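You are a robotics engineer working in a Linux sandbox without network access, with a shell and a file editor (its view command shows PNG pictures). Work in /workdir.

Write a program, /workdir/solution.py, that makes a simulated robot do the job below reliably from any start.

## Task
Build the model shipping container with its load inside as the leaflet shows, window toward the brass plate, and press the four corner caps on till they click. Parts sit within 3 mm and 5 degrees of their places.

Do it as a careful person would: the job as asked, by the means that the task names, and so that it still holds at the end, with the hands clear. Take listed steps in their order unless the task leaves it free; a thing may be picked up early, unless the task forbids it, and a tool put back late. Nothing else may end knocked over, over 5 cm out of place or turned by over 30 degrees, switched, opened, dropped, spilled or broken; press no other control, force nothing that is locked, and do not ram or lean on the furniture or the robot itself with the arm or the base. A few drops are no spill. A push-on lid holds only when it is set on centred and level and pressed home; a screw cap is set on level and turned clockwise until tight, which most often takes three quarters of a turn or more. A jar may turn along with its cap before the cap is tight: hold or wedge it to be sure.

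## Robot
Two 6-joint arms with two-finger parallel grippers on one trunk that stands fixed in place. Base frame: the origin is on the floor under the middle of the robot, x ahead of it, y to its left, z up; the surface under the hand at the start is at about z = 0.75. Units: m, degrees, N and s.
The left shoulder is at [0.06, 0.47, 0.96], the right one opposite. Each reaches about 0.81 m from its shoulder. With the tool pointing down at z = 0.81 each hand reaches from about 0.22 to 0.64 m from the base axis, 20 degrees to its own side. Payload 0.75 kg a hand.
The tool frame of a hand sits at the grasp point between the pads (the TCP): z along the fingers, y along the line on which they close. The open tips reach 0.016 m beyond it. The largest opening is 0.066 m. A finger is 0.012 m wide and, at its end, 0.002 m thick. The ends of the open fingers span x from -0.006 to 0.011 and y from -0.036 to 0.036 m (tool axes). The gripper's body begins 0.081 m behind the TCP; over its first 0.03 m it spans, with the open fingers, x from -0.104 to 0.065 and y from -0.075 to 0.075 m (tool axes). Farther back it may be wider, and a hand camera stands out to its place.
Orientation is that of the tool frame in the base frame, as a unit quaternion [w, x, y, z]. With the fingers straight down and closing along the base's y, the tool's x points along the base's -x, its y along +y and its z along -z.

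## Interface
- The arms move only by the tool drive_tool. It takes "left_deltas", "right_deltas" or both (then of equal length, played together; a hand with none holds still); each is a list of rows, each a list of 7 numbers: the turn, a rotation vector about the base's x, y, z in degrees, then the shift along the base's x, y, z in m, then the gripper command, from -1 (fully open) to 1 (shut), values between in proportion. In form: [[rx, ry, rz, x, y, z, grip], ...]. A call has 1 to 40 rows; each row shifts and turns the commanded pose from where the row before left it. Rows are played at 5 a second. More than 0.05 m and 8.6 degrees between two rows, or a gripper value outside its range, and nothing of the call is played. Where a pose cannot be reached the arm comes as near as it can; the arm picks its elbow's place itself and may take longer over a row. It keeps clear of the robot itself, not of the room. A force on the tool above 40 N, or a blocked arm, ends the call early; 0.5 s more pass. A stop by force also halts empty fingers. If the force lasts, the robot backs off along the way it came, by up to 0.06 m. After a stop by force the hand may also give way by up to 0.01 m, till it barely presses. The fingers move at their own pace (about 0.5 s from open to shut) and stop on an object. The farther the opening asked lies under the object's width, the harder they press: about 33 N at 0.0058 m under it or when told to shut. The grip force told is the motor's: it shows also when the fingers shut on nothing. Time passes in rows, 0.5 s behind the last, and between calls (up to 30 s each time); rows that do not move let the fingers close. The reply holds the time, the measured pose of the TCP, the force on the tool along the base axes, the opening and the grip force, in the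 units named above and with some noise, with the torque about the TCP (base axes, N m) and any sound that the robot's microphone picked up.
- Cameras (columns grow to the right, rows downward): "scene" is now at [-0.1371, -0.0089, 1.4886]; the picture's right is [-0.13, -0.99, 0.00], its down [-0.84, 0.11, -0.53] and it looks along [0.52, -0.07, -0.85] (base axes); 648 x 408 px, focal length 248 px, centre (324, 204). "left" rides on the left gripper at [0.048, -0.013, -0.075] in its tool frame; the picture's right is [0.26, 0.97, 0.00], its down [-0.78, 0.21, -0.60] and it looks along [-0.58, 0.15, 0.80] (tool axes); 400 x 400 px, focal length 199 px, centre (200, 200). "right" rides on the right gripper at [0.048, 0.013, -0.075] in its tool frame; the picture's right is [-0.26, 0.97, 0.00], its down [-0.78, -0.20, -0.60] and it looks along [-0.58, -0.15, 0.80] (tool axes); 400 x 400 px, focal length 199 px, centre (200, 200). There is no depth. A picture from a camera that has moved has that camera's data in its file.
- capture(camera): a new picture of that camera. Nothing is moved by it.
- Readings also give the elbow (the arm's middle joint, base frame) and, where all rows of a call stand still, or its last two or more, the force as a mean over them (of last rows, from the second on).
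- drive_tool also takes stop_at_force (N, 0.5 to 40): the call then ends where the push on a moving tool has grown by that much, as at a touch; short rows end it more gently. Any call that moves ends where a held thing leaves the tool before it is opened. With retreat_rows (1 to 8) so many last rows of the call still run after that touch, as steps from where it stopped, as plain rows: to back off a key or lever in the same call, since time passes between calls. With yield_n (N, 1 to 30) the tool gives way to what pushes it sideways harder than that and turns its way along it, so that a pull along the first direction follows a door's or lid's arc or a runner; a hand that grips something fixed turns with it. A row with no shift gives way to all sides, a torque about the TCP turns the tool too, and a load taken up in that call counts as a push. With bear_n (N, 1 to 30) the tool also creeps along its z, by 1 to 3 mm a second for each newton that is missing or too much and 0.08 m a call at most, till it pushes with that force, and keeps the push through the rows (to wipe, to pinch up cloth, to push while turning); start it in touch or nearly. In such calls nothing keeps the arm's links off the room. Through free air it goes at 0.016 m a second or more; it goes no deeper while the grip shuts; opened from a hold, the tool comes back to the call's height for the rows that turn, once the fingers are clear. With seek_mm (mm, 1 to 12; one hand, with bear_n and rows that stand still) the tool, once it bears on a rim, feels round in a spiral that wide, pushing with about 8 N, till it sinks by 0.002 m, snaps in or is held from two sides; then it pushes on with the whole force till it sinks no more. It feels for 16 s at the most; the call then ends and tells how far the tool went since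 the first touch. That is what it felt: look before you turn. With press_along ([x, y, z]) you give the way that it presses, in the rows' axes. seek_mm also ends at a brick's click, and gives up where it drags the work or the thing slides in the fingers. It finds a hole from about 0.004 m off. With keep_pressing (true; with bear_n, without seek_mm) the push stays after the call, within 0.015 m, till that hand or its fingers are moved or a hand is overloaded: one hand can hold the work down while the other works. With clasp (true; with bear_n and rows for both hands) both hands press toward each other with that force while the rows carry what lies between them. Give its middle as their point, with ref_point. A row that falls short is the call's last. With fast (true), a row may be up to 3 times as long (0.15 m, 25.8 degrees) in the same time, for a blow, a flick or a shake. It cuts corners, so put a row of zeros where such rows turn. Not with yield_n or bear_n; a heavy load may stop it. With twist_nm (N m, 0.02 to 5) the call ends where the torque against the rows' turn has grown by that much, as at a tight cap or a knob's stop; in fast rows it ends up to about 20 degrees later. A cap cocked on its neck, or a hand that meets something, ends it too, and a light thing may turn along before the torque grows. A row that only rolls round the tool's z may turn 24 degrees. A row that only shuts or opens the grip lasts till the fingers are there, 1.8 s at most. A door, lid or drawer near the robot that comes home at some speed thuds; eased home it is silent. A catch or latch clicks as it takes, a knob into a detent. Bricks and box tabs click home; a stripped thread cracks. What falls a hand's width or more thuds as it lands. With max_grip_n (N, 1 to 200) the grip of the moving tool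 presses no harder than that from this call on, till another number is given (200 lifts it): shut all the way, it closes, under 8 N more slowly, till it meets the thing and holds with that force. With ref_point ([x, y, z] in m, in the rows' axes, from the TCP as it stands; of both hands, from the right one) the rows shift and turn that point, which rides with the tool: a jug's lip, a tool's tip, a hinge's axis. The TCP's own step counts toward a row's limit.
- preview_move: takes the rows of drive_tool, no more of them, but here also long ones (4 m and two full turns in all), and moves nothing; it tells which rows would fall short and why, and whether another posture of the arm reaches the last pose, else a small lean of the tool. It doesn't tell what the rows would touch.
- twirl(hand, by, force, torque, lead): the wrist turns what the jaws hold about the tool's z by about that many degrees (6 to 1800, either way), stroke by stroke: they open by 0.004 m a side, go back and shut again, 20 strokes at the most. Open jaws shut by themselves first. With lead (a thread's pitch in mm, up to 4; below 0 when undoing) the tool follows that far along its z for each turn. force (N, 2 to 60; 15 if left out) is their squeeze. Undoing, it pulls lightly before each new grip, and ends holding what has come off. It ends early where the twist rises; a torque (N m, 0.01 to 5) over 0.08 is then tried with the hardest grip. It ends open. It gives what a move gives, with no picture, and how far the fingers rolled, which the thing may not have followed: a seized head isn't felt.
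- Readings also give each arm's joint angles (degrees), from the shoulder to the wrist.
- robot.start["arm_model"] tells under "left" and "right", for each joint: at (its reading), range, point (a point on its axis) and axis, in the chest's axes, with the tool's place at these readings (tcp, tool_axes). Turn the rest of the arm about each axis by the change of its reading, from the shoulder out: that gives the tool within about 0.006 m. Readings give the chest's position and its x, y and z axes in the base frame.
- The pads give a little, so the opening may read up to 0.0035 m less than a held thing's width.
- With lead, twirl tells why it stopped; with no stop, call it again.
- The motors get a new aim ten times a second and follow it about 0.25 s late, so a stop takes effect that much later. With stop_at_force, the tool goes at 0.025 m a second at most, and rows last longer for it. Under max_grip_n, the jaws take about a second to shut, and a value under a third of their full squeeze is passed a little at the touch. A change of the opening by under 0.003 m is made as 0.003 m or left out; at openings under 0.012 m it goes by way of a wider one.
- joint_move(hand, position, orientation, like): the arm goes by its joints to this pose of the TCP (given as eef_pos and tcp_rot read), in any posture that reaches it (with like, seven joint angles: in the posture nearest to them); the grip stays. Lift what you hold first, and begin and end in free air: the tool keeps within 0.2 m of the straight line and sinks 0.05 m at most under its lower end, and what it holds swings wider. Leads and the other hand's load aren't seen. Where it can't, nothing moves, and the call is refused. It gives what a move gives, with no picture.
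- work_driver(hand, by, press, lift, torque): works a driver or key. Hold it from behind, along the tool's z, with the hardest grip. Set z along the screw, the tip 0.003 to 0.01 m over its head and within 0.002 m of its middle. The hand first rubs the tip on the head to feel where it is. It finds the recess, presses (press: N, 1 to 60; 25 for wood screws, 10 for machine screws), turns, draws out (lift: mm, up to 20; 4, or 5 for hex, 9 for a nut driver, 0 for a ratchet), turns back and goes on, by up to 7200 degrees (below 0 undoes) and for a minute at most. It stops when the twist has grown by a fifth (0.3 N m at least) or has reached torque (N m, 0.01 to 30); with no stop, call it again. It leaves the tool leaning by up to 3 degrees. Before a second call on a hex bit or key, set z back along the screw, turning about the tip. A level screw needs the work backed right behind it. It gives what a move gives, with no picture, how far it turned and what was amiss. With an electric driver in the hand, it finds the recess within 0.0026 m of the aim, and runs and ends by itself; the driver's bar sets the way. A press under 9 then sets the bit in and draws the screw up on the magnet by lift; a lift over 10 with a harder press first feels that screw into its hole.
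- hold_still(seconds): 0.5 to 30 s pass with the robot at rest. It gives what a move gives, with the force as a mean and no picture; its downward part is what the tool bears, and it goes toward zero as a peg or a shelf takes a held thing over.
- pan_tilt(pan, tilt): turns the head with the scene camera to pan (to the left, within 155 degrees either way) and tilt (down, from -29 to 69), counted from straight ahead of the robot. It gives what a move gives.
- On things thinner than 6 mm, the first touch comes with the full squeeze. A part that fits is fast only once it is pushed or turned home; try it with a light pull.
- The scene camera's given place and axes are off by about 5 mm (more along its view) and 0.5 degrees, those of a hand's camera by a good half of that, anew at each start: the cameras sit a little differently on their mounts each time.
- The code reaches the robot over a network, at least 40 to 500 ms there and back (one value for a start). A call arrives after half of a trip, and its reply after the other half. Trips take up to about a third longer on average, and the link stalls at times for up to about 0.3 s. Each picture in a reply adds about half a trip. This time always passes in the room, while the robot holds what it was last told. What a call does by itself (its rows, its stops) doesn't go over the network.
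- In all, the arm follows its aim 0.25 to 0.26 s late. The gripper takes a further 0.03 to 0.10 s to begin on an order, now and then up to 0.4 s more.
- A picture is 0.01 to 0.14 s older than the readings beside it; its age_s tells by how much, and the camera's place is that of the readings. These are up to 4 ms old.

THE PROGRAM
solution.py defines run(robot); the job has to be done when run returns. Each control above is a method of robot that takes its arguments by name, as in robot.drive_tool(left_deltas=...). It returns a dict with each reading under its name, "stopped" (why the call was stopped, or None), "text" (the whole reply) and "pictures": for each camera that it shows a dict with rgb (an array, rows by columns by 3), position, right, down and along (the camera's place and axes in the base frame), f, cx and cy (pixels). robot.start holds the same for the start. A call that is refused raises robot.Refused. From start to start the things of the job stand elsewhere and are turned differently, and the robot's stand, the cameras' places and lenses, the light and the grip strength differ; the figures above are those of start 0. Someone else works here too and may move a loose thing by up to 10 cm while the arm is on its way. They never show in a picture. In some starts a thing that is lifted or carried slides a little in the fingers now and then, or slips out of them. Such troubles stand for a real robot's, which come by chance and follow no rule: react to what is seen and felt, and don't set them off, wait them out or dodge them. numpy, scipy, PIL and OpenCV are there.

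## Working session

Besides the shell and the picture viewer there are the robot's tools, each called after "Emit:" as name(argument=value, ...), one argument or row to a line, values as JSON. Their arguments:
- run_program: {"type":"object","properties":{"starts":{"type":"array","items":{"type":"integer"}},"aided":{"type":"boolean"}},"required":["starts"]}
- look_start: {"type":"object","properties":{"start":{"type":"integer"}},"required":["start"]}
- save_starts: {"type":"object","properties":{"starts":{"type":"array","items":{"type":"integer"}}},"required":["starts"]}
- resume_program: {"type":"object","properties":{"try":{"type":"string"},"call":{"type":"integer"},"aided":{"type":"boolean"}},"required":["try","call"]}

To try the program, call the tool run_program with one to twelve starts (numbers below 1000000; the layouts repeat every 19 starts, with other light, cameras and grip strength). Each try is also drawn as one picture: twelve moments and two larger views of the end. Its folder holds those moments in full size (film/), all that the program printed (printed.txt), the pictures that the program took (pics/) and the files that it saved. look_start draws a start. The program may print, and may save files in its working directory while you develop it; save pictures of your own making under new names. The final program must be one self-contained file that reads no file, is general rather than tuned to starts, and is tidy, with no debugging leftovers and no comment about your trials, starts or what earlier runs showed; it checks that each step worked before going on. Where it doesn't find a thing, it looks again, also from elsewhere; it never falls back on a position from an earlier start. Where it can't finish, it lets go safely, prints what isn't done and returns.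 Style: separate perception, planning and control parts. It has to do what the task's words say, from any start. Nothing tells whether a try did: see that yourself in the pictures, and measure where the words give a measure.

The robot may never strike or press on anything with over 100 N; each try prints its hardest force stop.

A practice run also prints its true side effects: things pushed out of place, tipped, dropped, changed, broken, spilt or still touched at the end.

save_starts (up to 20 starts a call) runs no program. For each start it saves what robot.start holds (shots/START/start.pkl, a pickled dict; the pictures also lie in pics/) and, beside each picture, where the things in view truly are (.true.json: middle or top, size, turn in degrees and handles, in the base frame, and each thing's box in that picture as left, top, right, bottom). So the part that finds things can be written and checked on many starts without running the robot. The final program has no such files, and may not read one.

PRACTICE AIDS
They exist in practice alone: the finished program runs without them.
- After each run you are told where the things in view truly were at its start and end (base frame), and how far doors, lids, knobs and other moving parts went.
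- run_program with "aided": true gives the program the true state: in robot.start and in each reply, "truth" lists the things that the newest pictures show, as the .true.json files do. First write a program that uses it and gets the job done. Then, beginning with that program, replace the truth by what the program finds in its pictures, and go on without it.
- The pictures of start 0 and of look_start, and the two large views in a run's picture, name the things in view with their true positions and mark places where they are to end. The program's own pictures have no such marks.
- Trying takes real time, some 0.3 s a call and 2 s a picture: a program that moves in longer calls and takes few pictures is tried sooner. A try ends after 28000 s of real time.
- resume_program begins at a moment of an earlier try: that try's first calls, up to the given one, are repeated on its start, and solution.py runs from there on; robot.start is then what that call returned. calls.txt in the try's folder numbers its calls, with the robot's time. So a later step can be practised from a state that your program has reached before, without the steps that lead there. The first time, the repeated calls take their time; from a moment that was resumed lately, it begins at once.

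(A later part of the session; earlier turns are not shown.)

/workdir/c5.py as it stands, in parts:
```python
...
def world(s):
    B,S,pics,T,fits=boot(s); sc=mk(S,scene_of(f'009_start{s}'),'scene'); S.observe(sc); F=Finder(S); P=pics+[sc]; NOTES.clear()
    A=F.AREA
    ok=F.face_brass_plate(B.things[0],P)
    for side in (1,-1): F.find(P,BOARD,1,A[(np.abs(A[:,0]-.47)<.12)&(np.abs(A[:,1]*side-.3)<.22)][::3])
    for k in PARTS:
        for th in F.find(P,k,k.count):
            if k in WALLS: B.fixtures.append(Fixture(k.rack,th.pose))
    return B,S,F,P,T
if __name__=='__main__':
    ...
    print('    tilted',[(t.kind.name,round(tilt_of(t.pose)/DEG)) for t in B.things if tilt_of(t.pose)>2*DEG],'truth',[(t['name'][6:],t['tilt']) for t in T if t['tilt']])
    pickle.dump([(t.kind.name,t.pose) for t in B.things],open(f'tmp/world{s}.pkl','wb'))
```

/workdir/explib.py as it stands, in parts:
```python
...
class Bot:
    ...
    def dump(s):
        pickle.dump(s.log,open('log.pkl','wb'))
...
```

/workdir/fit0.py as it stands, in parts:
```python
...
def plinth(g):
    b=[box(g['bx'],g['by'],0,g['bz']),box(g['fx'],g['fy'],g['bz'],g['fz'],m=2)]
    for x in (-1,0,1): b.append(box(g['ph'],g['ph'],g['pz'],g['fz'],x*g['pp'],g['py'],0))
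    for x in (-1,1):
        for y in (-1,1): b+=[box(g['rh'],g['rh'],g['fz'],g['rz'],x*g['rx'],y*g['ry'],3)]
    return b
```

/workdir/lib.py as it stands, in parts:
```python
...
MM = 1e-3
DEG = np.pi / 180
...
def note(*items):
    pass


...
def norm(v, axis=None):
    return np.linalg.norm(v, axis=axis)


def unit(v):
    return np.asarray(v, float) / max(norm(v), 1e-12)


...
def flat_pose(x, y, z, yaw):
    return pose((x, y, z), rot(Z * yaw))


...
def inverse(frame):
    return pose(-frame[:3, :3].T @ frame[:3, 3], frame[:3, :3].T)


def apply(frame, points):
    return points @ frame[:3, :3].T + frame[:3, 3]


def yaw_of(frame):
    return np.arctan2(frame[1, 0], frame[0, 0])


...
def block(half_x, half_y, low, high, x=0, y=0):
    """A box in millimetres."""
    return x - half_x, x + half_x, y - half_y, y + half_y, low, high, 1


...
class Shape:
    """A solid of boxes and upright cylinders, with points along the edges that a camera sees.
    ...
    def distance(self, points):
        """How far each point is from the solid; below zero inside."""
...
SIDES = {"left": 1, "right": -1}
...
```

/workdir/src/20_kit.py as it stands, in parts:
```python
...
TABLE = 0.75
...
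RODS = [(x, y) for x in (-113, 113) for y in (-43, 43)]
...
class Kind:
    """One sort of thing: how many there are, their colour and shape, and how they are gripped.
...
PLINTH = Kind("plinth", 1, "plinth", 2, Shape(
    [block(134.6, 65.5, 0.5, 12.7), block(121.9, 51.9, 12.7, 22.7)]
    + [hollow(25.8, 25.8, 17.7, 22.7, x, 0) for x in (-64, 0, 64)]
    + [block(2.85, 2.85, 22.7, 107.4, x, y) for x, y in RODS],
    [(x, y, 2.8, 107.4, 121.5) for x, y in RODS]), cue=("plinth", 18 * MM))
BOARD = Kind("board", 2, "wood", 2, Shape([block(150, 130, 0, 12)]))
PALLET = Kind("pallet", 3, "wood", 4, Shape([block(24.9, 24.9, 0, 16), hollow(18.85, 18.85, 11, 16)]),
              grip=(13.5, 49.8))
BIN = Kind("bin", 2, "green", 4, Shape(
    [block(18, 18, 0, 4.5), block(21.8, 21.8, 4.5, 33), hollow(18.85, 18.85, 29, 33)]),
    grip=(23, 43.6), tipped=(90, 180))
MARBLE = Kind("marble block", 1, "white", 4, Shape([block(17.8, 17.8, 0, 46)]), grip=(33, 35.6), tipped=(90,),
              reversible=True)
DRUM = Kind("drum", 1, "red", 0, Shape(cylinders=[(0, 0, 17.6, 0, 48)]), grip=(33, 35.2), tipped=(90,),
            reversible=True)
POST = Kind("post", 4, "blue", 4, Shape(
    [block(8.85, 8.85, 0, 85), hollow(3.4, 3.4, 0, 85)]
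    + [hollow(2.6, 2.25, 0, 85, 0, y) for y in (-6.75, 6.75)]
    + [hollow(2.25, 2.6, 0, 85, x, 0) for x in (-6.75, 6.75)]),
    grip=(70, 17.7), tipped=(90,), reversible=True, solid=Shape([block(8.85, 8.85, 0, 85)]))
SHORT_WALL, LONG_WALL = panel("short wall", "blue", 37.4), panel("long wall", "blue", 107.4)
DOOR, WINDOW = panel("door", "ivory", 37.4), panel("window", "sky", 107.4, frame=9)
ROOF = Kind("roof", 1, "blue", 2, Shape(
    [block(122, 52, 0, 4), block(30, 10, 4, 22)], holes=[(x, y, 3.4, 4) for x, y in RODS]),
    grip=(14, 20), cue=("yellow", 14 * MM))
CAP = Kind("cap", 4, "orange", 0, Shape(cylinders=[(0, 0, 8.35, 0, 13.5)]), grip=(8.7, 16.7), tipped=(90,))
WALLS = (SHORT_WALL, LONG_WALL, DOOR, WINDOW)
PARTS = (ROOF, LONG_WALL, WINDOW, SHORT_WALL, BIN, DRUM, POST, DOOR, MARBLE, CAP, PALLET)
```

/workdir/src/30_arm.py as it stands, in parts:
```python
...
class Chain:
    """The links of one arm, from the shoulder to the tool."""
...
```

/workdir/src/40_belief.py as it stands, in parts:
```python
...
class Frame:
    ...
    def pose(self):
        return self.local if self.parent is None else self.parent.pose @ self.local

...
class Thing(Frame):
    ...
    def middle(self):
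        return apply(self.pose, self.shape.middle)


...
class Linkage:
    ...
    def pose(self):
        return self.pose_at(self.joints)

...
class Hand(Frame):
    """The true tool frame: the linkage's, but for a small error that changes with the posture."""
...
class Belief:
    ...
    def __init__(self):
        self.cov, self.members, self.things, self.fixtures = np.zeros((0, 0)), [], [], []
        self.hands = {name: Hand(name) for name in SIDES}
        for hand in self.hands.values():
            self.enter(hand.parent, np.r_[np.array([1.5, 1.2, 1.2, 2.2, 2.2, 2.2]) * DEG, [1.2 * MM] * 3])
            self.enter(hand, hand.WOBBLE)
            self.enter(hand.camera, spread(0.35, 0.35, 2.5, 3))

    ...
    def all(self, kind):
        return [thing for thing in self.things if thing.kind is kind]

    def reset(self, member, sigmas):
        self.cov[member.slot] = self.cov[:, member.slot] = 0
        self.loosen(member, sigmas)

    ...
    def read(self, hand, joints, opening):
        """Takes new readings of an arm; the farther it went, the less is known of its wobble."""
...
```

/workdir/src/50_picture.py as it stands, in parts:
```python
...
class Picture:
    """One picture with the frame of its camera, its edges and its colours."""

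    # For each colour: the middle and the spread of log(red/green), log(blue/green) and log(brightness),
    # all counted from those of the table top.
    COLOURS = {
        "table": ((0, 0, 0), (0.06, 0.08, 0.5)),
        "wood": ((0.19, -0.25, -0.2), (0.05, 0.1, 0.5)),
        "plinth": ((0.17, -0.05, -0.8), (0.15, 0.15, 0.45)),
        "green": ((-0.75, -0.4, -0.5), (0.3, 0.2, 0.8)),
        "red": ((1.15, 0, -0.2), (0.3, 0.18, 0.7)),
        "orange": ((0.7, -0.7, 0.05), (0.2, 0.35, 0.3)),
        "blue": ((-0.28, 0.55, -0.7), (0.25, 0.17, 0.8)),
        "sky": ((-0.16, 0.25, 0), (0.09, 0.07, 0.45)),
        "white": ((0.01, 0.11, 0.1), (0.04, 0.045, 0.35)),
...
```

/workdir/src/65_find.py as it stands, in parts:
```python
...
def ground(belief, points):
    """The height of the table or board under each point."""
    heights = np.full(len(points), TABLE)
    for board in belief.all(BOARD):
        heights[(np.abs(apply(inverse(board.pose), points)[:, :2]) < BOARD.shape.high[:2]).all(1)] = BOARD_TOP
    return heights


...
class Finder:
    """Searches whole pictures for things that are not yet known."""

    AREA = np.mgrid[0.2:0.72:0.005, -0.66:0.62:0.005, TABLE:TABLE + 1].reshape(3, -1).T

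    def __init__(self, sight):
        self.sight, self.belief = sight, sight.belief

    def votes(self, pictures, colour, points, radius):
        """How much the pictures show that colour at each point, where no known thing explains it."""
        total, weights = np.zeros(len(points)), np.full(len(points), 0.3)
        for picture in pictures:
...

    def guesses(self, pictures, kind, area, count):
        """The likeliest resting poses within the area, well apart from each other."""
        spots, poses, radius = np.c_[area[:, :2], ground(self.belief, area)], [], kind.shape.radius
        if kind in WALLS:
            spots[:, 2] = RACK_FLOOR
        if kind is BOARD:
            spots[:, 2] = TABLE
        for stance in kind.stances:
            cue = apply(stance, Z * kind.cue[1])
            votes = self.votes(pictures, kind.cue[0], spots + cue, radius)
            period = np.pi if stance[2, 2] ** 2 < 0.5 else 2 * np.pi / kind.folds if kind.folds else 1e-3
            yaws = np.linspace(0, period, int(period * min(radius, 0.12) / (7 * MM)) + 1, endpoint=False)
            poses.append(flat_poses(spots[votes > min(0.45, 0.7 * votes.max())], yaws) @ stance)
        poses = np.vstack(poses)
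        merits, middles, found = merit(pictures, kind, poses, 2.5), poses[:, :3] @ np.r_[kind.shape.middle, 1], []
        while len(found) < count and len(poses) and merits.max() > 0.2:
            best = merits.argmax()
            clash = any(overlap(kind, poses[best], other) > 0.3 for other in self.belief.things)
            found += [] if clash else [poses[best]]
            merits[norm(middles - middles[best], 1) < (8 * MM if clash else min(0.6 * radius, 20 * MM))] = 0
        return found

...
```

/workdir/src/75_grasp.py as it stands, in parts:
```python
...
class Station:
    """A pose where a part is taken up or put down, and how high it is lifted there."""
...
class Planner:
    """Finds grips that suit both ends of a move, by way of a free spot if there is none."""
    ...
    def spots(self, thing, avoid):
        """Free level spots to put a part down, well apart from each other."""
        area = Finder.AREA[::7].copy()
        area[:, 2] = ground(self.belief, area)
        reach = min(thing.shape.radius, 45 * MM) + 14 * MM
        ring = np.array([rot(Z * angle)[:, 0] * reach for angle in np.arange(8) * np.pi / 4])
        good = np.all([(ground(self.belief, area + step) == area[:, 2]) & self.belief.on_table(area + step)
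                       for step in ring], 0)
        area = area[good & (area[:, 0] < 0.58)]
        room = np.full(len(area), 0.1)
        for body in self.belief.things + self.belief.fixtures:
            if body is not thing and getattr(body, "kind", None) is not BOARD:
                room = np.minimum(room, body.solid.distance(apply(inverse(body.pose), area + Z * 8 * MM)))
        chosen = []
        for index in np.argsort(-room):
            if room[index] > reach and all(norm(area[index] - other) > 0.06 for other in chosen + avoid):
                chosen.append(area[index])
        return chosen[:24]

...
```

```bash
cd /workdir && cat > src/78_slide.py <<'E'


# ======================================================================================
# Planning: the leaflet, and where the plinth has to stand for it
# ======================================================================================

class Seat:
    """A place on the plinth (in millimetres and degrees) for one part.

    depth: how far the part slides in. play: how far it may be off, along its x and y, and still go in.
    guides: the seats whose parts make the recess or the slots for it.
    """

    def __init__(self, kind, x, y, z, depth, play, yaw=0, guides=()):
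        self.kind, self.guides, self.part = kind, guides, None
        self.local = flat_pose(x * MM, y * MM, z * MM, yaw * DEG)
        self.depth, self.play = depth * MM, np.array(play) * MM
        self.lift = self.depth + 16 * MM

    def target(self, plinth):
        """Where the part has to go, given where its guides have come to stand."""
        place = self.local
        if len(self.guides) == 1:
            below = self.guides[0].part.local
            place = flat_pose(*below[:2, 3], place[2, 3], yaw_of(below))
        elif self.guides:
            first, second = (apply(guide.part.local, Z * POST.height + 6 * MM * np.round(
                unit((self.local - guide.local)[:3, 3]) * 0.7)) for guide in self.guides)
            along = (second - first) * np.sign((second - first) @ place[:3, 0])
            place = flat_pose(*(first + second)[:2] / 2, place[2, 3], np.arctan2(along[1], along[0]))
        return plinth.pose @ place

    def station(self, plinth):
        return Station(self.target(plinth), self.lift, self.kind.turns, seat=True)


def leaflet():
    """The steps of the leaflet. The plinth's x runs toward the door, and its -y toward the brass plate."""
    pallets = [Seat(PALLET, x, 0, 17.7, 5, (0.9, 0.9)) for x in (-64, 0, 64)]
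    load = [Seat(kind, x, 0, 28.7, 5, (0.9, 0.9), guides=[pallet])
            for kind, x, pallet in zip((BIN, MARBLE, DRUM), (-64, 0, 64), pallets)]
    posts = [Seat(POST, x, y, 22.7, 99, (0.9, 0.9)) for x, y in RODS]

    def wall(kind, first, second):
        x, y = np.mean([RODS[first], RODS[second]], 0)
        return Seat(kind, x, y, 22.7, 85, (1.1, 0.7), 90 if x else 0, [posts[first], posts[second]])

    return [pallets, load, [Seat(BIN, -64, 0, 57.7, 4, (0.9, 0.9), guides=load[:1])], posts,
            [wall(SHORT_WALL, 0, 1), wall(LONG_WALL, 1, 3)], [wall(WINDOW, 0, 2), wall(DOOR, 2, 3)],
            [Seat(ROOF, 0, 0, 107.7, 14, (0.9, 0.9))], [Seat(CAP, x, y, 111.7, 10, (0.9, 0.9)) for x, y in RODS]]


def effort(side, seat, states):
    """Roughly what it costs that arm to reach over the seat, for each (x, y, yaw) of the plinth."""
    count, leans = seat.kind.folds or 8, np.arange(0, 43, 7) * DEG
    turns = np.exp(1j * (states[:, 2:] + yaw_of(seat.local) + np.arange(count) * 2 * np.pi / count))
    shoulder = Chain(side).shoulder
    spots = states[:, :2] @ (1, 1j) + np.exp(1j * states[:, 2]) * (seat.local[:2, 3] @ (1, 1j)) - shoulder[:2] @ (1, 1j)
    flat = np.abs(spots[:, None, None] + 0.21 * turns[..., None] * np.sin(leans)).min(1)
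    height = TABLE + seat.local[2, 3] + seat.lift + seat.kind.grip_height + 0.21 * np.cos(leans) - shoulder[2]
    stretch = np.maximum(np.hypot(flat, height) - 0.565, 0) / 0.025
    return np.minimum((0.5 * (leans / (25 * DEG)) ** 2 + 1.2 * stretch ** 2 + 9 * (stretch > 1.1)).min(1), 12)


def side_of(thing):
    return 1 if thing.middle[1] > -0.03 else -1


class Slider:
    """Plans pulls on the rods that bring the plinth to where both arms can work on it."""

    GYRATION = 0.15
    CELL = 4 * MM
    CORNER = np.array([0.1, -0.5])

    def __init__(self, belief, plinth, seats):
        self.belief, self.plinth = belief, plinth
        self.seats = [seat for seat in seats if not seat.part]
        self.loose = [thing for thing in belief.things if thing.parent is None and thing is not plinth]
        cells = np.mgrid[:175, :250].reshape(2, -1).T * self.CELL + self.CORNER
        points = np.c_[cells, np.full(len(cells), TABLE + 8 * MM)]
        room = belief.table_room(points) + 25 * MM
        for body in self.loose + belief.fixtures:
            room = np.minimum(room, body.solid.distance(apply(inverse(body.pose), points)))
        self.room = room.reshape(175, 250)
        rim = PLINTH.shape.marks[PLINTH.shape.marks[:, 0, 2] < MM, 0]
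        self.outline = rim[np.r_[::8, np.argsort(-norm(rim, 1))[:8]], :2] @ (1, 1j)

    def clearance(self, states):
        points = (states[:, :2] - self.CORNER) @ (1, 1j) + np.exp(1j * states[:, 2]) * self.outline[:, None]
        cells = np.int32(np.array([points.real, points.imag]) / self.CELL + 0.5)
        return self.room[cells[0].clip(0, 174), cells[1].clip(0, 249)].min(0)

    def cost(self, states):
        """The effort of all that is left to build, each part being set by the arm on whose side it lies."""
        total = 0
        for kind in PARTS:
            seats = [seat for seat in self.seats if seat.kind is kind]
            if seats:
                left, right = (np.array([effort(side, seat, states) for seat in seats]) for side in (1, -1))
                relay = 12 if kind in WALLS else Planner.RELAY
                left, right = np.minimum(left, right + relay), np.minimum(right, left + relay)
                count = sum(side_of(thing) > 0 for thing in self.loose if thing.kind is kind)
                total = total + right.sum(0) + np.sort(left - right, 0)[:count].sum(0)
        return total

    @classmethod
    def dragged(cls, states, rods, shifts):
        """The states after short pulls on a rod; rods and shifts are complex numbers."""
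        arms = np.exp(1j * states[:, 2]) * rods
        yaws = states[:, 2] + (arms.conj() * shifts).imag / (cls.GYRATION ** 2 + np.abs(arms) ** 2)
        middles = states[:, :2] @ (1, 1j) + arms + shifts - np.exp(1j * yaws) * rods
        return np.c_[middles.real, middles.imag, yaws]

    def plan(self):
        """First pulls (rod, shift) of the best ways found, the best first; none if the plinth stands well."""
        states = np.array([[*self.plinth.pose[:2, 3], yaw_of(self.plinth.pose)]])
        pulls = np.array([(complex(x, y) * MM, length * np.exp(1j * angle)) for x, y in RODS
                          for angle in np.arange(16) * np.pi / 8 for length in (0.025, 0.05, 0.08, 0.12)])
        bar, least = self.cost(states)[0], min(self.clearance(states)[0] - MM, 9 * MM)
        spent, firsts, found = np.zeros(1), None, []
        for _ in range(4):
            before, pull = np.divmod(np.arange(len(states) * len(pulls)), len(pulls))
            states, (rods, shifts) = states[before], pulls[pull].T
            start = states[:, :2] @ (1, 1j) + np.exp(1j * states[:, 2]) * rods
            good = np.any([np.maximum(np.abs(start - shoulder), np.abs(start + shifts - shoulder)) < 0.62
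                           for shoulder in (0.06 + 0.47j, 0.06 - 0.47j)], 0)
            for _ in range(6):
                states = self.dragged(states, rods, shifts / 6)
                good[good] = self.clearance(states[good]) > least
            spent = spent[before] + 0.8 + 6 * np.abs(shifts)
            firsts = pull if firsts is None else firsts[before]
            order = np.flatnonzero(good)[np.argsort(spent[good], kind="stable")]
            order = order[np.unique(np.round(states[order] / (0.012, 0.015, 5 * DEG)), axis=0, return_index=True)[1]]
            if not len(order):
                break
            totals = self.cost(states[order]) + spent[order]
            found += [(total, first, state) for total, first, state in zip(totals, firsts[order], states[order]) if total < bar - 0.3]
            kept = order[np.argsort(totals)[:40]]
            states, spent, firsts = states[kept], spent[kept], firsts[kept]
        found.sort(key=lambda item: item[0])
        note("slide", bar, found[:1])
        return [pulls[first] for first in dict.fromkeys(item[1] for item in found)][:10]
E
python - <<'E'
p='/workdir/src/40_belief.py'; s=open(p).read()
s=s.replace('''        self.hands = {name: Hand(name) for name in SIDES}
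''','''        self.table_sides = np.array([[-1.0, 0, 0.25]])
        self.hands = {name: Hand(name) for name in SIDES}
''')
s=s.replace('''    def reset(self, member, sigmas):''','''    def table_room(self, points):
        """How far inside the table's edge each point lies."""
        return -(points[:, :2] @ self.table_sides[:, :2].T + self.table_sides[:, 2]).max(1)

    def reset(self, member, sigmas):''')
open(p,'w').write(s)
p='/workdir/src/75_grasp.py'; s=open(p).read()
a=s.index('        good = np.all([(ground'); b=s.index('        room = np.full(len(area), 0.1)')
s=s[:a]+'''        level = np.all([ground(self.belief, area + step) == area[:, 2] for step in ring], 0)
        area = area[level & (self.belief.table_room(area) > reach + 15 * MM) & (area[:, 0] < 0.58)]
'''+s[b:]
open(p,'w').write(s)
p='/workdir/src/65_find.py'; s=open(p).read()
s=s.replace('''    def guesses(''','''    def outline_table(self, pictures):
        """Takes the table to be the hull of the largest pale patch at its height."""
        rows = len(np.unique(self.AREA[:, 0]))
        pale = np.uint8(self.votes(pictures, "table", self.AREA, 0) > 0.55).reshape(rows, -1)
        labels = cv2.connectedComponents(cv2.morphologyEx(pale, cv2.MORPH_OPEN, np.ones((3, 3))))[1].ravel()
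        if labels.any():
            patch = self.AREA[labels == np.bincount(labels)[1:].argmax() + 1]
            boards = [apply(board.pose, BOARD.shape.corners) for board in self.belief.all(BOARD)]
            self.belief.table_sides = ConvexHull(np.vstack([patch] + boards)[:, :2]).equations

    def guesses(''')
s=s.replace("np.mgrid[0.2:0.72:0.005, -0.66:0.62:0.005","np.mgrid[0.18:0.72:0.005, -0.66:0.62:0.005")
open(p,'w').write(s)
p='/workdir/src/50_picture.py'; s=open(p).read()
s=s.replace('"table": ((0, 0, 0), (0.06, 0.08, 0.5)),','"table": ((0, 0.03, 0), (0.05, 0.08, 0.55)),')
open(p,'w').write(s)
p='/workdir/src/20_kit.py'; s=open(p).read()
s=s.replace('BOARD = Kind(','ROD = Kind("rod", 4, "plinth", 4, Shape([block(2.85, 2.85, 22.7, 107.4)]), grip=(50, 5.7))\nBOARD = Kind(')
open(p,'w').write(s)
p='/workdir/c5.py'; s=open(p).read()
s=s.replace("    return B,S,F,P,T","    F.outline_table(P)\n    return B,S,F,P,T")
s=s.replace("pickle.dump([(t.kind.name,t.pose) for t in B.things],","pickle.dump(([(t.kind.name,t.pose) for t in B.things],B.table_sides),")
s=s.replace("    out=[]","    out=[]; print('    table edge',[round(float(.4-B.table_room(np.array([[.4,y,0]]))[0]),3) for y in (-.1,)])")
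open(p,'w').write(s)
E
./build.sh; (python c5.py 0 1 2 3 4 5 > tmp/o1.txt 2>&1 &  python c5.py 6 7 8 9 10 11 > tmp/o2.txt 2>&1; wait); cat tmp/o1.txt tmp/o2.txt
```

```text
START 0 time 17.3 ('brass', np.float64(7.41645094000953)) yaw -96 [-96.0] [array([0.47, 0.25]), array([ 0.48, -0.35])]
    table edge [0.257]
    windo 0.88/0.60 d4 missing []
    tilted [('pallet', 20)] truth [('pallet', 19)]
START 1 time 15.9 ('brass', np.float64(8.406998432301428)) yaw 5 [5.0] [array([0.47, 0.25]), array([ 0.47, -0.35])]
    table edge [0.26]
     missing []
    tilted [('pallet', 16)] truth [('pallet', 17)]
START 2 time 18.4 ('brass', np.float64(8.326281864085562)) yaw 22 [22.0] [array([0.46, 0.34]), array([ 0.47, -0.24])]
    table edge [0.259]
    board 0.86/0.62 | long  0.99/0.81 d8 | windo 0.59/0.47 d22 | bin 0.93/0.80 d7 missing []
    tilted [('pallet', 20)] truth [('pallet', 20)]
START 3 time 16.3 ('brass', np.float64(0.8169690315685554)) yaw -85 [-85.0] [array([0.43, 0.15]), array([ 0.42, -0.44])]
    table edge [0.21]
     missing []
    tilted [('cap', 77)] truth []
START 4 time 16.2 ('brass', np.float64(8.709681621060989)) yaw -95 [-95.0] [array([0.47, 0.25]), array([ 0.47, -0.35])]
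    table edge [0.255]
     missing []
    tilted [('drum', 90)] truth [('drum', 90)]
START 5 time 16.0 ('brass', np.float64(6.724552843341854)) yaw -18 [-19.0] [array([0.43, 0.14]), array([ 0.43, -0.45])]
    table edge [0.208]
    board 0.67/0.37 | board 0.67/0.37 | board 0.64/0.54 | long  1.01/0.89 d11 | windo 0.82/0.73 d10 | bin 0.98/0.94 d9 | post 0.82/0.91 d8 | post 0.78/0.88 d9 | post 0.69/0.87 d10 | post 0.64/0.88 d9 | door 0.84/0.92 d9 | marbl 0.61/0.94 d9 | palle 0.97/0.94 d8 missing []
    tilted [('long wall', 3), ('drum', 90), ('cap', 180)] truth [('drum', 90)]
START 6 time 17.8 ('brass', np.float64(10.287281722607426)) yaw 2 [2.0] [array([0.43, 0.15]), array([ 0.41, -0.45])]
    table edge [0.201]
    board 0.73/0.59 | bin 1.03/0.95 d7 | post 0.81/0.95 d7 | post 0.80/0.96 d8 | cap 0.45/0.50 | cap 0.39/0.34 | palle 0.96/0.96 d8 | palle 0.94/0.93 d7 missing [('cap', 1)]
    tilted [('window', 3), ('cap', 29), ('pallet', 20)] truth [('pallet', 21)]
START 7 time 16.4 ('brass', np.float64(12.034145897170157)) yaw -4 [-4.0] [array([0.49, 0.24]), array([ 0.47, -0.35])]
    table edge [0.259]
     missing []
    tilted [('bin', 26), ('drum', 90), ('cap', 90), ('pallet', 21)] truth [('pallet', 22), ('fruit bin', 27), ('drum', 90)]
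START 8 time 17.1 ('brass', np.float64(10.218192308197654)) yaw 14 [14.0] [array([0.47, 0.25]), array([ 0.48, -0.35])]
    table edge [0.26]
     missing []
    tilted [('window', 2), ('drum', 90), ('cap', 90)] truth [('drum', 91)]
START 9 time 16.1 ('brass', np.float64(2.8523828985217685)) yaw -90 [-90.0] [array([0.48, 0.15]), array([ 0.48, -0.45])]
    table edge [0.26]
    windo 0.84/0.60 d3 missing []
    tilted [('window', 2), ('bin', 25), ('cap', 11), ('pallet', 20)] truth [('pallet', 19), ('fruit bin', 25)]
START 10 time 15.7 ('brass', np.float64(5.627555629368102)) yaw -97 [-97.0] [array([0.49, 0.35]), array([ 0.48, -0.24])]
    table edge [0.26]
    windo 0.60/0.59 d12 missing []
    tilted [('window', 3), ('pallet', 20)] truth [('pallet', 21)]
START 11 time 16.1 ('brass', np.float64(5.947353260910112)) yaw 57 [57.0] [array([0.47, 0.25]), array([ 0.46, -0.36])]
    table edge [0.257]
     missing []
    tilted [('bin', 21)] truth [('fruit bin', 21)]
```

```bash
cd /workdir && ls && wc -l src/*.py && cat build.sh
```

```text
a1.py
a2.py
a3.py
a4.py
a5.py
a6.py
a7.py
b1.py
b2.py
b3.py
b4.py
build.sh
c1.py
c2.py
c3.py
c4.py
c5.py
c6.py
c7.py
c8.py
c9.py
explib.py
fit0.py
lib.py
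off.py
pics
r1.py
runs
shots
solution.py
src
start0
sv.py
tmp
tools.py
  116 src/00_head.py
  164 src/10_shape.py
   80 src/20_kit.py
   70 src/30_arm.py
  196 src/40_belief.py
  211 src/50_picture.py
   97 src/55_search.py
  104 src/60_sight.py
  176 src/65_find.py
  139 src/70_space.py
  139 src/75_grasp.py
  143 src/78_slide.py
 1635 total
#!/bin/bash
# build.sh        -> lib.py (for offline work);  build.sh dev -> solution.py with recorder;  build.sh final -> clean solution.py
cd /workdir; cat src/[0-9]*.py > lib.py
if [ "$1" = dev ]; then cat lib.py dev_tail.py > solution.py; fi
if [ "$1" = final ]; then cp lib.py solution.py; fi
```

```bash
cd /workdir && cat src/00_head.py src/10_shape.py src/20_kit.py
```

```text
"""Builds the model shipping container of the leaflet with two arms.

The file has five parts: geometry (poses, the kit, the arms), perception (pictures, a filter that
calibrates the arms and follows every part, the search for parts), planning (free space, grasps,
paths, where to slide the plinth), control (moves, grips, insertions) and the job itself.
Lengths are in metres and angles in radians unless a name says otherwise.
"""
import itertools

import cv2
import numpy as np
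from scipy.linalg import block_diag
from scipy.spatial import ConvexHull, cKDTree
from scipy.spatial.transform import Rotation

MM = 1e-3
DEG = np.pi / 180
X, Y, Z = np.eye(3)


class Trouble(Exception):
    """A step did not work out."""


def note(*items):
    pass


# ======================================================================================
# Geometry: poses
# ======================================================================================

def norm(v, axis=None):
    return np.linalg.norm(v, axis=axis)


def unit(v):
    return np.asarray(v, float) / max(norm(v), 1e-12)


def wrap(angle):
    return (angle + np.pi) % (2 * np.pi) - np.pi


def rot(vector):
    return cv2.Rodrigues(np.asarray(vector, float))[0]


def rot_vector(matrix):
    return Rotation.from_matrix(matrix[:3, :3]).as_rotvec()


def pose(position=(0, 0, 0), matrix=None):
    result = np.eye(4)
    result[:3, 3] = position
    if matrix is not None:
        result[:3, :3] = matrix
    return result


def turn(vector):
    return pose(matrix=rot(vector))


def flat_pose(x, y, z, yaw):
    return pose((x, y, z), rot(Z * yaw))


def shifted(frame, shift):
    """The frame moved by a shift given in the base frame."""
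    return pose(frame[:3, 3] + shift, frame[:3, :3])


def inverse(frame):
    return pose(-frame[:3, :3].T @ frame[:3, 3], frame[:3, :3].T)


def apply(frame, points):
    return points @ frame[:3, :3].T + frame[:3, 3]


def yaw_of(frame):
    return np.arctan2(frame[1, 0], frame[0, 0])


def tilt_of(frame):
    return np.arccos(np.clip(frame[2, 2], -1, 1))


def nudge(frame, twist):
    """The frame after a small turn and shift along its own axes."""
    return frame @ pose(twist[3:], rot(twist[:3]))


def twist_between(first, second):
    step = inverse(first) @ second
    return np.r_[rot_vector(step), step[:3, 3]]


def blend(first, second, share):
    return nudge(first, twist_between(first, second) * share)


def adjoint(frame):
    """Maps a twist along the frame's own axes to one in the base frame."""
    x, y, z = frame[:3, 3]
    result = np.zeros((6, 6))
    result[:3, :3] = result[3:, 3:] = frame[:3, :3]
    result[3:, :3] = np.array([[0, -z, y], [z, 0, -x], [-y, x, 0]]) @ frame[:3, :3]
    return result


def turn_onto(source, target):
    """The shortest rotation that takes one direction to another."""
    axis = np.cross(source, target)
    return rot(unit(axis) * np.arctan2(norm(axis), np.dot(source, target)))


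# ======================================================================================
# Geometry: shapes
# ======================================================================================

def block(half_x, half_y, low, high, x=0, y=0):
    """A box in millimetres."""
    return x - half_x, x + half_x, y - half_y, y + half_y, low, high, 1


def hollow(*measures):
    """A box that is cut out of what came before."""
    return block(*measures)[:6] + (0,)


class Shape:
    """A solid of boxes and upright cylinders, with points along the edges that a camera sees.

    Each row of `marks` holds a point, its edge's direction and the normals of the two faces there.
    """

    STEP = 1.5 * MM
    PIECE = 40 * MM

    def __init__(self, blocks=(), cylinders=(), holes=()):
        self.cylinders = np.array(cylinders, float).reshape(-1, 5) * MM
        self.boxes, chains = np.zeros((0, 2, 3)), []
        if len(blocks):
            grid, cells = self._cells(np.array(blocks, float))
            self.boxes = self._boxes(grid, cells) * MM
            chains = [self._line(*crease) for crease in self._creases(grid, cells)]
        for x, y, radius, low, high in self.cylinders:
            chains += [self._ring(x, y, radius, low, -Z), self._ring(x, y, radius, high, Z)]
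        for x, y, radius, z in np.array(holes, float).reshape(-1, 4) * MM:
            chains.append(self._ring(x, y, radius, z, Z if z > 0 else -Z))
        self.marks = np.vstack(chains)
        self.order = np.concatenate([np.arange(len(chain)) - len(chain) // 2 for chain in chains])
        pieces, first = [], 0
        for chain in chains:
            count = 4 if np.ptp(chain[:, 1], axis=0).any() else int(np.ceil(len(chain) * self.STEP / self.PIECE))
            pieces.append(first + np.arange(len(chain)) * count // len(chain))
            first += count
        self.pieces = np.concatenate(pieces)
        self.low, self.high = self.marks[:, 0].min(0), self.marks[:, 0].max(0)
        self.middle, self.radius = (self.low + self.high) / 2, norm(self.high - self.low) / 2
        self.corners = np.array(list(itertools.product(*zip(self.low, self.high))))

    @staticmethod
    def _cells(blocks):
        grid = [np.unique(blocks[:, 2 * a:2 * a + 2].round(5)) for a in range(3)]
        cells = np.zeros([len(g) + 1 for g in grid], int)
        for row in blocks:
            spans = [np.searchsorted(grid[a], row[2 * a:2 * a + 2].round(5)) + 1 for a in range(3)]
            cells[tuple(slice(*span) for span in spans)] = row[6]
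        return grid, cells

    @staticmethod
    def _boxes(grid, cells):
        left, boxes = cells > 0, []
        for low in np.argwhere(left):
            if left[tuple(low)]:
                high = low + 1
                for axis in (2, 1, 0):
                    step = np.eye(3, dtype=int)[axis]
                    while left[tuple(map(slice, low, high + step))].all():
                        high = high + step
                left[tuple(map(slice, low, high))] = False
                boxes.append([[grid[a][end[a] - 1] for a in range(3)] for end in (low, high)])
        return np.array(boxes)

    @staticmethod
    def _creases(grid, cells):
        """The ends of each outer edge, and the normals of its two faces."""
        for a, b, c in ((0, 1, 2), (1, 2, 0), (2, 0, 1)):
            view = cells.transpose(b, c, a)
            outward = [(np.eye(3)[b] * u, np.eye(3)[c] * v) for u in (1, -1) for v in (1, -1)]
            for i, j in np.ndindex(len(grid[b]), len(grid[c])):
                around = view[i:i + 2, j:j + 2].reshape(4, -1)
                steps = np.diff((around.sum(0) == 1).astype(int))
                for start, end in zip(np.flatnonzero(steps > 0), np.flatnonzero(steps < 0)):
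                    ends = np.zeros((2, 3))
                    ends[:, a], ends[:, b], ends[:, c] = grid[a][[start, end]], grid[b][i], grid[c][j]
                    yield (*(ends * MM), *outward[around[:, start + 1].argmax()])

    def _line(self, start, end, first, second):
        count = max(1, int(norm(end - start) / self.STEP))
        marks = np.tile([start, unit(end - start), first, second], (count, 1, 1))
        marks[:, 0] += (np.arange(count)[:, None] + 0.5) / count * (end - start)
        return marks

    def _ring(self, x, y, radius, z, face):
        angles = np.linspace(0, 2 * np.pi, max(12, int(2 * np.pi * radius / self.STEP)), endpoint=False)
        out = np.c_[np.cos(angles), np.sin(angles), 0 * angles]
        return np.stack([(x, y, z) + radius * out, np.cross(Z, out), out, 0 * out + face], 1)

    def _flank(self, cylinder, angle, spread=0.0):
        x, y, radius, low, high = cylinder
        foot = (x, y, 0) + radius * rot(Z * angle)[:, 0]
        return self._line(foot + Z * low, foot + Z * high, *[rot(Z * (angle + d))[:, 0] for d in (-spread, spread)])

    def edges(self, eye, stride):
        """Every so many marks and their piece numbers, with the cylinders' outlines as the eye sees them."""
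        keep = self.order % stride == 0
        marks, pieces = [self.marks[keep]], [self.pieces[keep]]
        for cylinder in self.cylinders:
            dx, dy = eye[:2] - cylinder[:2]
            if np.hypot(dx, dy) > 1.2 * cylinder[2]:
                for sign in (-1, 1):
                    angle = np.arctan2(dy, dx) + sign * np.arccos(cylinder[2] / np.hypot(dx, dy))
                    marks.append(self._flank(cylinder, angle)[stride // 2::stride])
                    pieces.append(np.full(len(marks[-1]), self.pieces[-1] + len(marks)))
        return np.vstack(marks), np.concatenate(pieces)

    def sketch(self, count):
        """About so many marks for any view, and which of them show only as part of the outline."""
        flanks = [self._flank(cylinder, angle, 18 * DEG)
                  for cylinder in self.cylinders for angle in np.arange(10) * 36 * DEG]
        marks = np.vstack([self.marks] + flanks)
        chosen = np.unique((np.arange(count) + 0.5) * len(marks) // count).astype(int)
        return marks[chosen], chosen >= len(self.marks)

    def filling(self, count, depth):
        """So many points spread through the solid, at least that deep in it."""
        spread = (np.arange(1, 200 * count)[:, None] * [0.8191725, 0.6710436, 0.5497005]) % 1
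        points = self.low + spread * (self.high - self.low)
        return points[self.distance(points) < -depth][:count]

    def hides(self, eye, points, margin=0.0):
        """Whether the solid, grown by the margin, lies between the eye and each point."""
        rays = points - eye
        rays[np.abs(rays) < 1e-12] = 1e-12
        least = 0.05 * MM / norm(rays, 1)[:, None]
        hidden = np.zeros(len(points), bool)
        if len(self.boxes):
            enter, leave = 0.0, 1.0
            for a in range(3):
                first = (self.boxes[:, 0, a] - margin - eye[a]) / rays[:, a:a + 1]
                second = (self.boxes[:, 1, a] + margin - eye[a]) / rays[:, a:a + 1]
                enter = np.maximum(enter, np.minimum(first, second))
                leave = np.minimum(leave, np.maximum(first, second))
            hidden |= (leave - enter > least).any(1)
        for x, y, radius, low, high in self.cylinders:
            start = eye[:2] - (x, y)
            a, b = (rays[:, :2] ** 2).sum(1), rays[:, :2] @ start
            root = np.sqrt(np.maximum(b * b - a * (start @ start - (radius + margin - 0.02 * MM) ** 2), 0))
            first, second = (low - margin - eye[2]) / rays[:, 2], (high + margin - eye[2]) / rays[:, 2]
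            enter = np.maximum(np.maximum((-b - root) / a, np.minimum(first, second)), 0)
            leave = np.minimum(np.minimum((-b + root) / a, np.maximum(first, second)), 1)
            hidden |= leave - enter > least[:, 0]
        return hidden

    def distance(self, points):
        """How far each point is from the solid; below zero inside."""
        result = np.full(len(points), np.inf)
        if len(self.boxes):
            out = np.maximum(self.boxes[:, 0] - points[:, None], points[:, None] - self.boxes[:, 1])
            result = (norm(np.maximum(out, 0), 2) + np.minimum(out.max(2), 0)).min(1)
        for x, y, radius, low, high in self.cylinders:
            side = np.hypot(points[:, 0] - x, points[:, 1] - y) - radius
            end = np.maximum(low - points[:, 2], points[:, 2] - high)
            inside = np.minimum(np.maximum(side, end), 0)
            result = np.minimum(result, np.hypot(np.maximum(side, 0), np.maximum(end, 0)) + inside)
        return result


# ======================================================================================
# Geometry: the kit. Each origin is the middle of the thing's underside.
# ======================================================================================

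TABLE = 0.75
BOARD_TOP = TABLE + 12 * MM
RACK_FLOOR = TABLE + 4 * MM
RODS = [(x, y) for x in (-113, 113) for y in (-43, 43)]
ROD_TOP = 122 * MM


class Kind:
    """One sort of thing: how many there are, their colour and shape, and how they are gripped.

    folds: in how many turns about its axis it looks alike (0 if it is round).
    cue: a colour and a height on the axis where that shows.
    tipped: by how many degrees it may lie tipped over. reversible: whether both ends are alike.
    grip: the height on the axis where the pads take it, and its width there, in millimetres.
    solid: a simpler shape to keep clear of.
    """

    def __init__(self, name, count, colour, folds, shape, grip=(0, 0), cue=None, tipped=(), reversible=False,
                 solid=None):
        self.name, self.count, self.colour, self.folds, self.shape = name, count, colour, folds, shape
        self.height, self.solid = shape.high[2], solid or shape
        self.grip_height, self.width = np.array(grip) * MM
        self.cue = cue or (colour, self.height / 2)
        self.sketches = {count: shape.sketch(count) for count in (60, 200)}
        self.filling, self.bulk = shape.filling(24, 1 * MM), self.solid.filling(24, 1 * MM)
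        self.stances = [self.resting(rot(Y * angle * DEG)) for angle in (0, *tipped)]
        ends = [np.eye(4), pose(Z * self.height, rot(Y * np.pi))][:1 + reversible]
        self.turns = np.array([end @ turn(Z * 2 * np.pi * share / (folds or 24))
                               for end in ends for share in range(folds or 24)])

    def resting(self, matrix):
        """The pose with that rotation in which the thing rests on the origin, its middle above it."""
        middle, lowest = matrix @ self.shape.middle, (self.shape.marks[:, 0] @ matrix[2]).min()
        return pose((-middle[0], -middle[1], -lowest if matrix[2, 2] < 1 else 0), matrix)


def panel(name, colour, half_length, frame=None):
    plate = block(half_length, 1.9, 0, 84)
    shape = Shape([plate, hollow(half_length - frame, 1.9, frame, 84 - frame)] if frame else [plate])
    kind = Kind(name, 1, colour, 2, shape, grip=(72, 3.8), cue=(colour, 80 * MM if frame else 50 * MM),
                solid=Shape([plate]))
    kind.rack = Shape([block(0.8 * half_length, 2.7, 8, 20, 0, y) for y in (-5.3, 5.3)])
    return kind


PLINTH = Kind("plinth", 1, "plinth", 2, Shape(
    [block(134.6, 65.5, 0.5, 12.7), block(121.9, 51.9, 12.7, 22.7)]
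    + [hollow(25.8, 25.8, 17.7, 22.7, x, 0) for x in (-64, 0, 64)]
    + [block(2.85, 2.85, 22.7, 107.4, x, y) for x, y in RODS],
    [(x, y, 2.8, 107.4, 121.5) for x, y in RODS]), cue=("plinth", 18 * MM))
ROD = Kind("rod", 4, "plinth", 4, Shape([block(2.85, 2.85, 22.7, 107.4)]), grip=(50, 5.7))
BOARD = Kind("board", 2, "wood", 2, Shape([block(150, 130, 0, 12)]))
PALLET = Kind("pallet", 3, "wood", 4, Shape([block(24.9, 24.9, 0, 16), hollow(18.85, 18.85, 11, 16)]),
              grip=(13.5, 49.8))
BIN = Kind("bin", 2, "green", 4, Shape(
    [block(18, 18, 0, 4.5), block(21.8, 21.8, 4.5, 33), hollow(18.85, 18.85, 29, 33)]),
    grip=(23, 43.6), tipped=(90, 180))
MARBLE = Kind("marble block", 1, "white", 4, Shape([block(17.8, 17.8, 0, 46)]), grip=(33, 35.6), tipped=(90,),
              reversible=True)
DRUM = Kind("drum", 1, "red", 0, Shape(cylinders=[(0, 0, 17.6, 0, 48)]), grip=(33, 35.2), tipped=(90,),
            reversible=True)
POST = Kind("post", 4, "blue", 4, Shape(
    [block(8.85, 8.85, 0, 85), hollow(3.4, 3.4, 0, 85)]
    + [hollow(2.6, 2.25, 0, 85, 0, y) for y in (-6.75, 6.75)]
    + [hollow(2.25, 2.6, 0, 85, x, 0) for x in (-6.75, 6.75)]),
    grip=(70, 17.7), tipped=(90,), reversible=True, solid=Shape([block(8.85, 8.85, 0, 85)]))
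SHORT_WALL, LONG_WALL = panel("short wall", "blue", 37.4), panel("long wall", "blue", 107.4)
DOOR, WINDOW = panel("door", "ivory", 37.4), panel("window", "sky", 107.4, frame=9)
ROOF = Kind("roof", 1, "blue", 2, Shape(
    [block(122, 52, 0, 4), block(30, 10, 4, 22)], holes=[(x, y, 3.4, 4) for x, y in RODS]),
    grip=(14, 20), cue=("yellow", 14 * MM))
CAP = Kind("cap", 4, "orange", 0, Shape(cylinders=[(0, 0, 8.35, 0, 13.5)]), grip=(8.7, 16.7), tipped=(90,))
WALLS = (SHORT_WALL, LONG_WALL, DOOR, WINDOW)
PARTS = (ROOF, LONG_WALL, WINDOW, SHORT_WALL, BIN, DRUM, POST, DOOR, MARBLE, CAP, PALLET)
```

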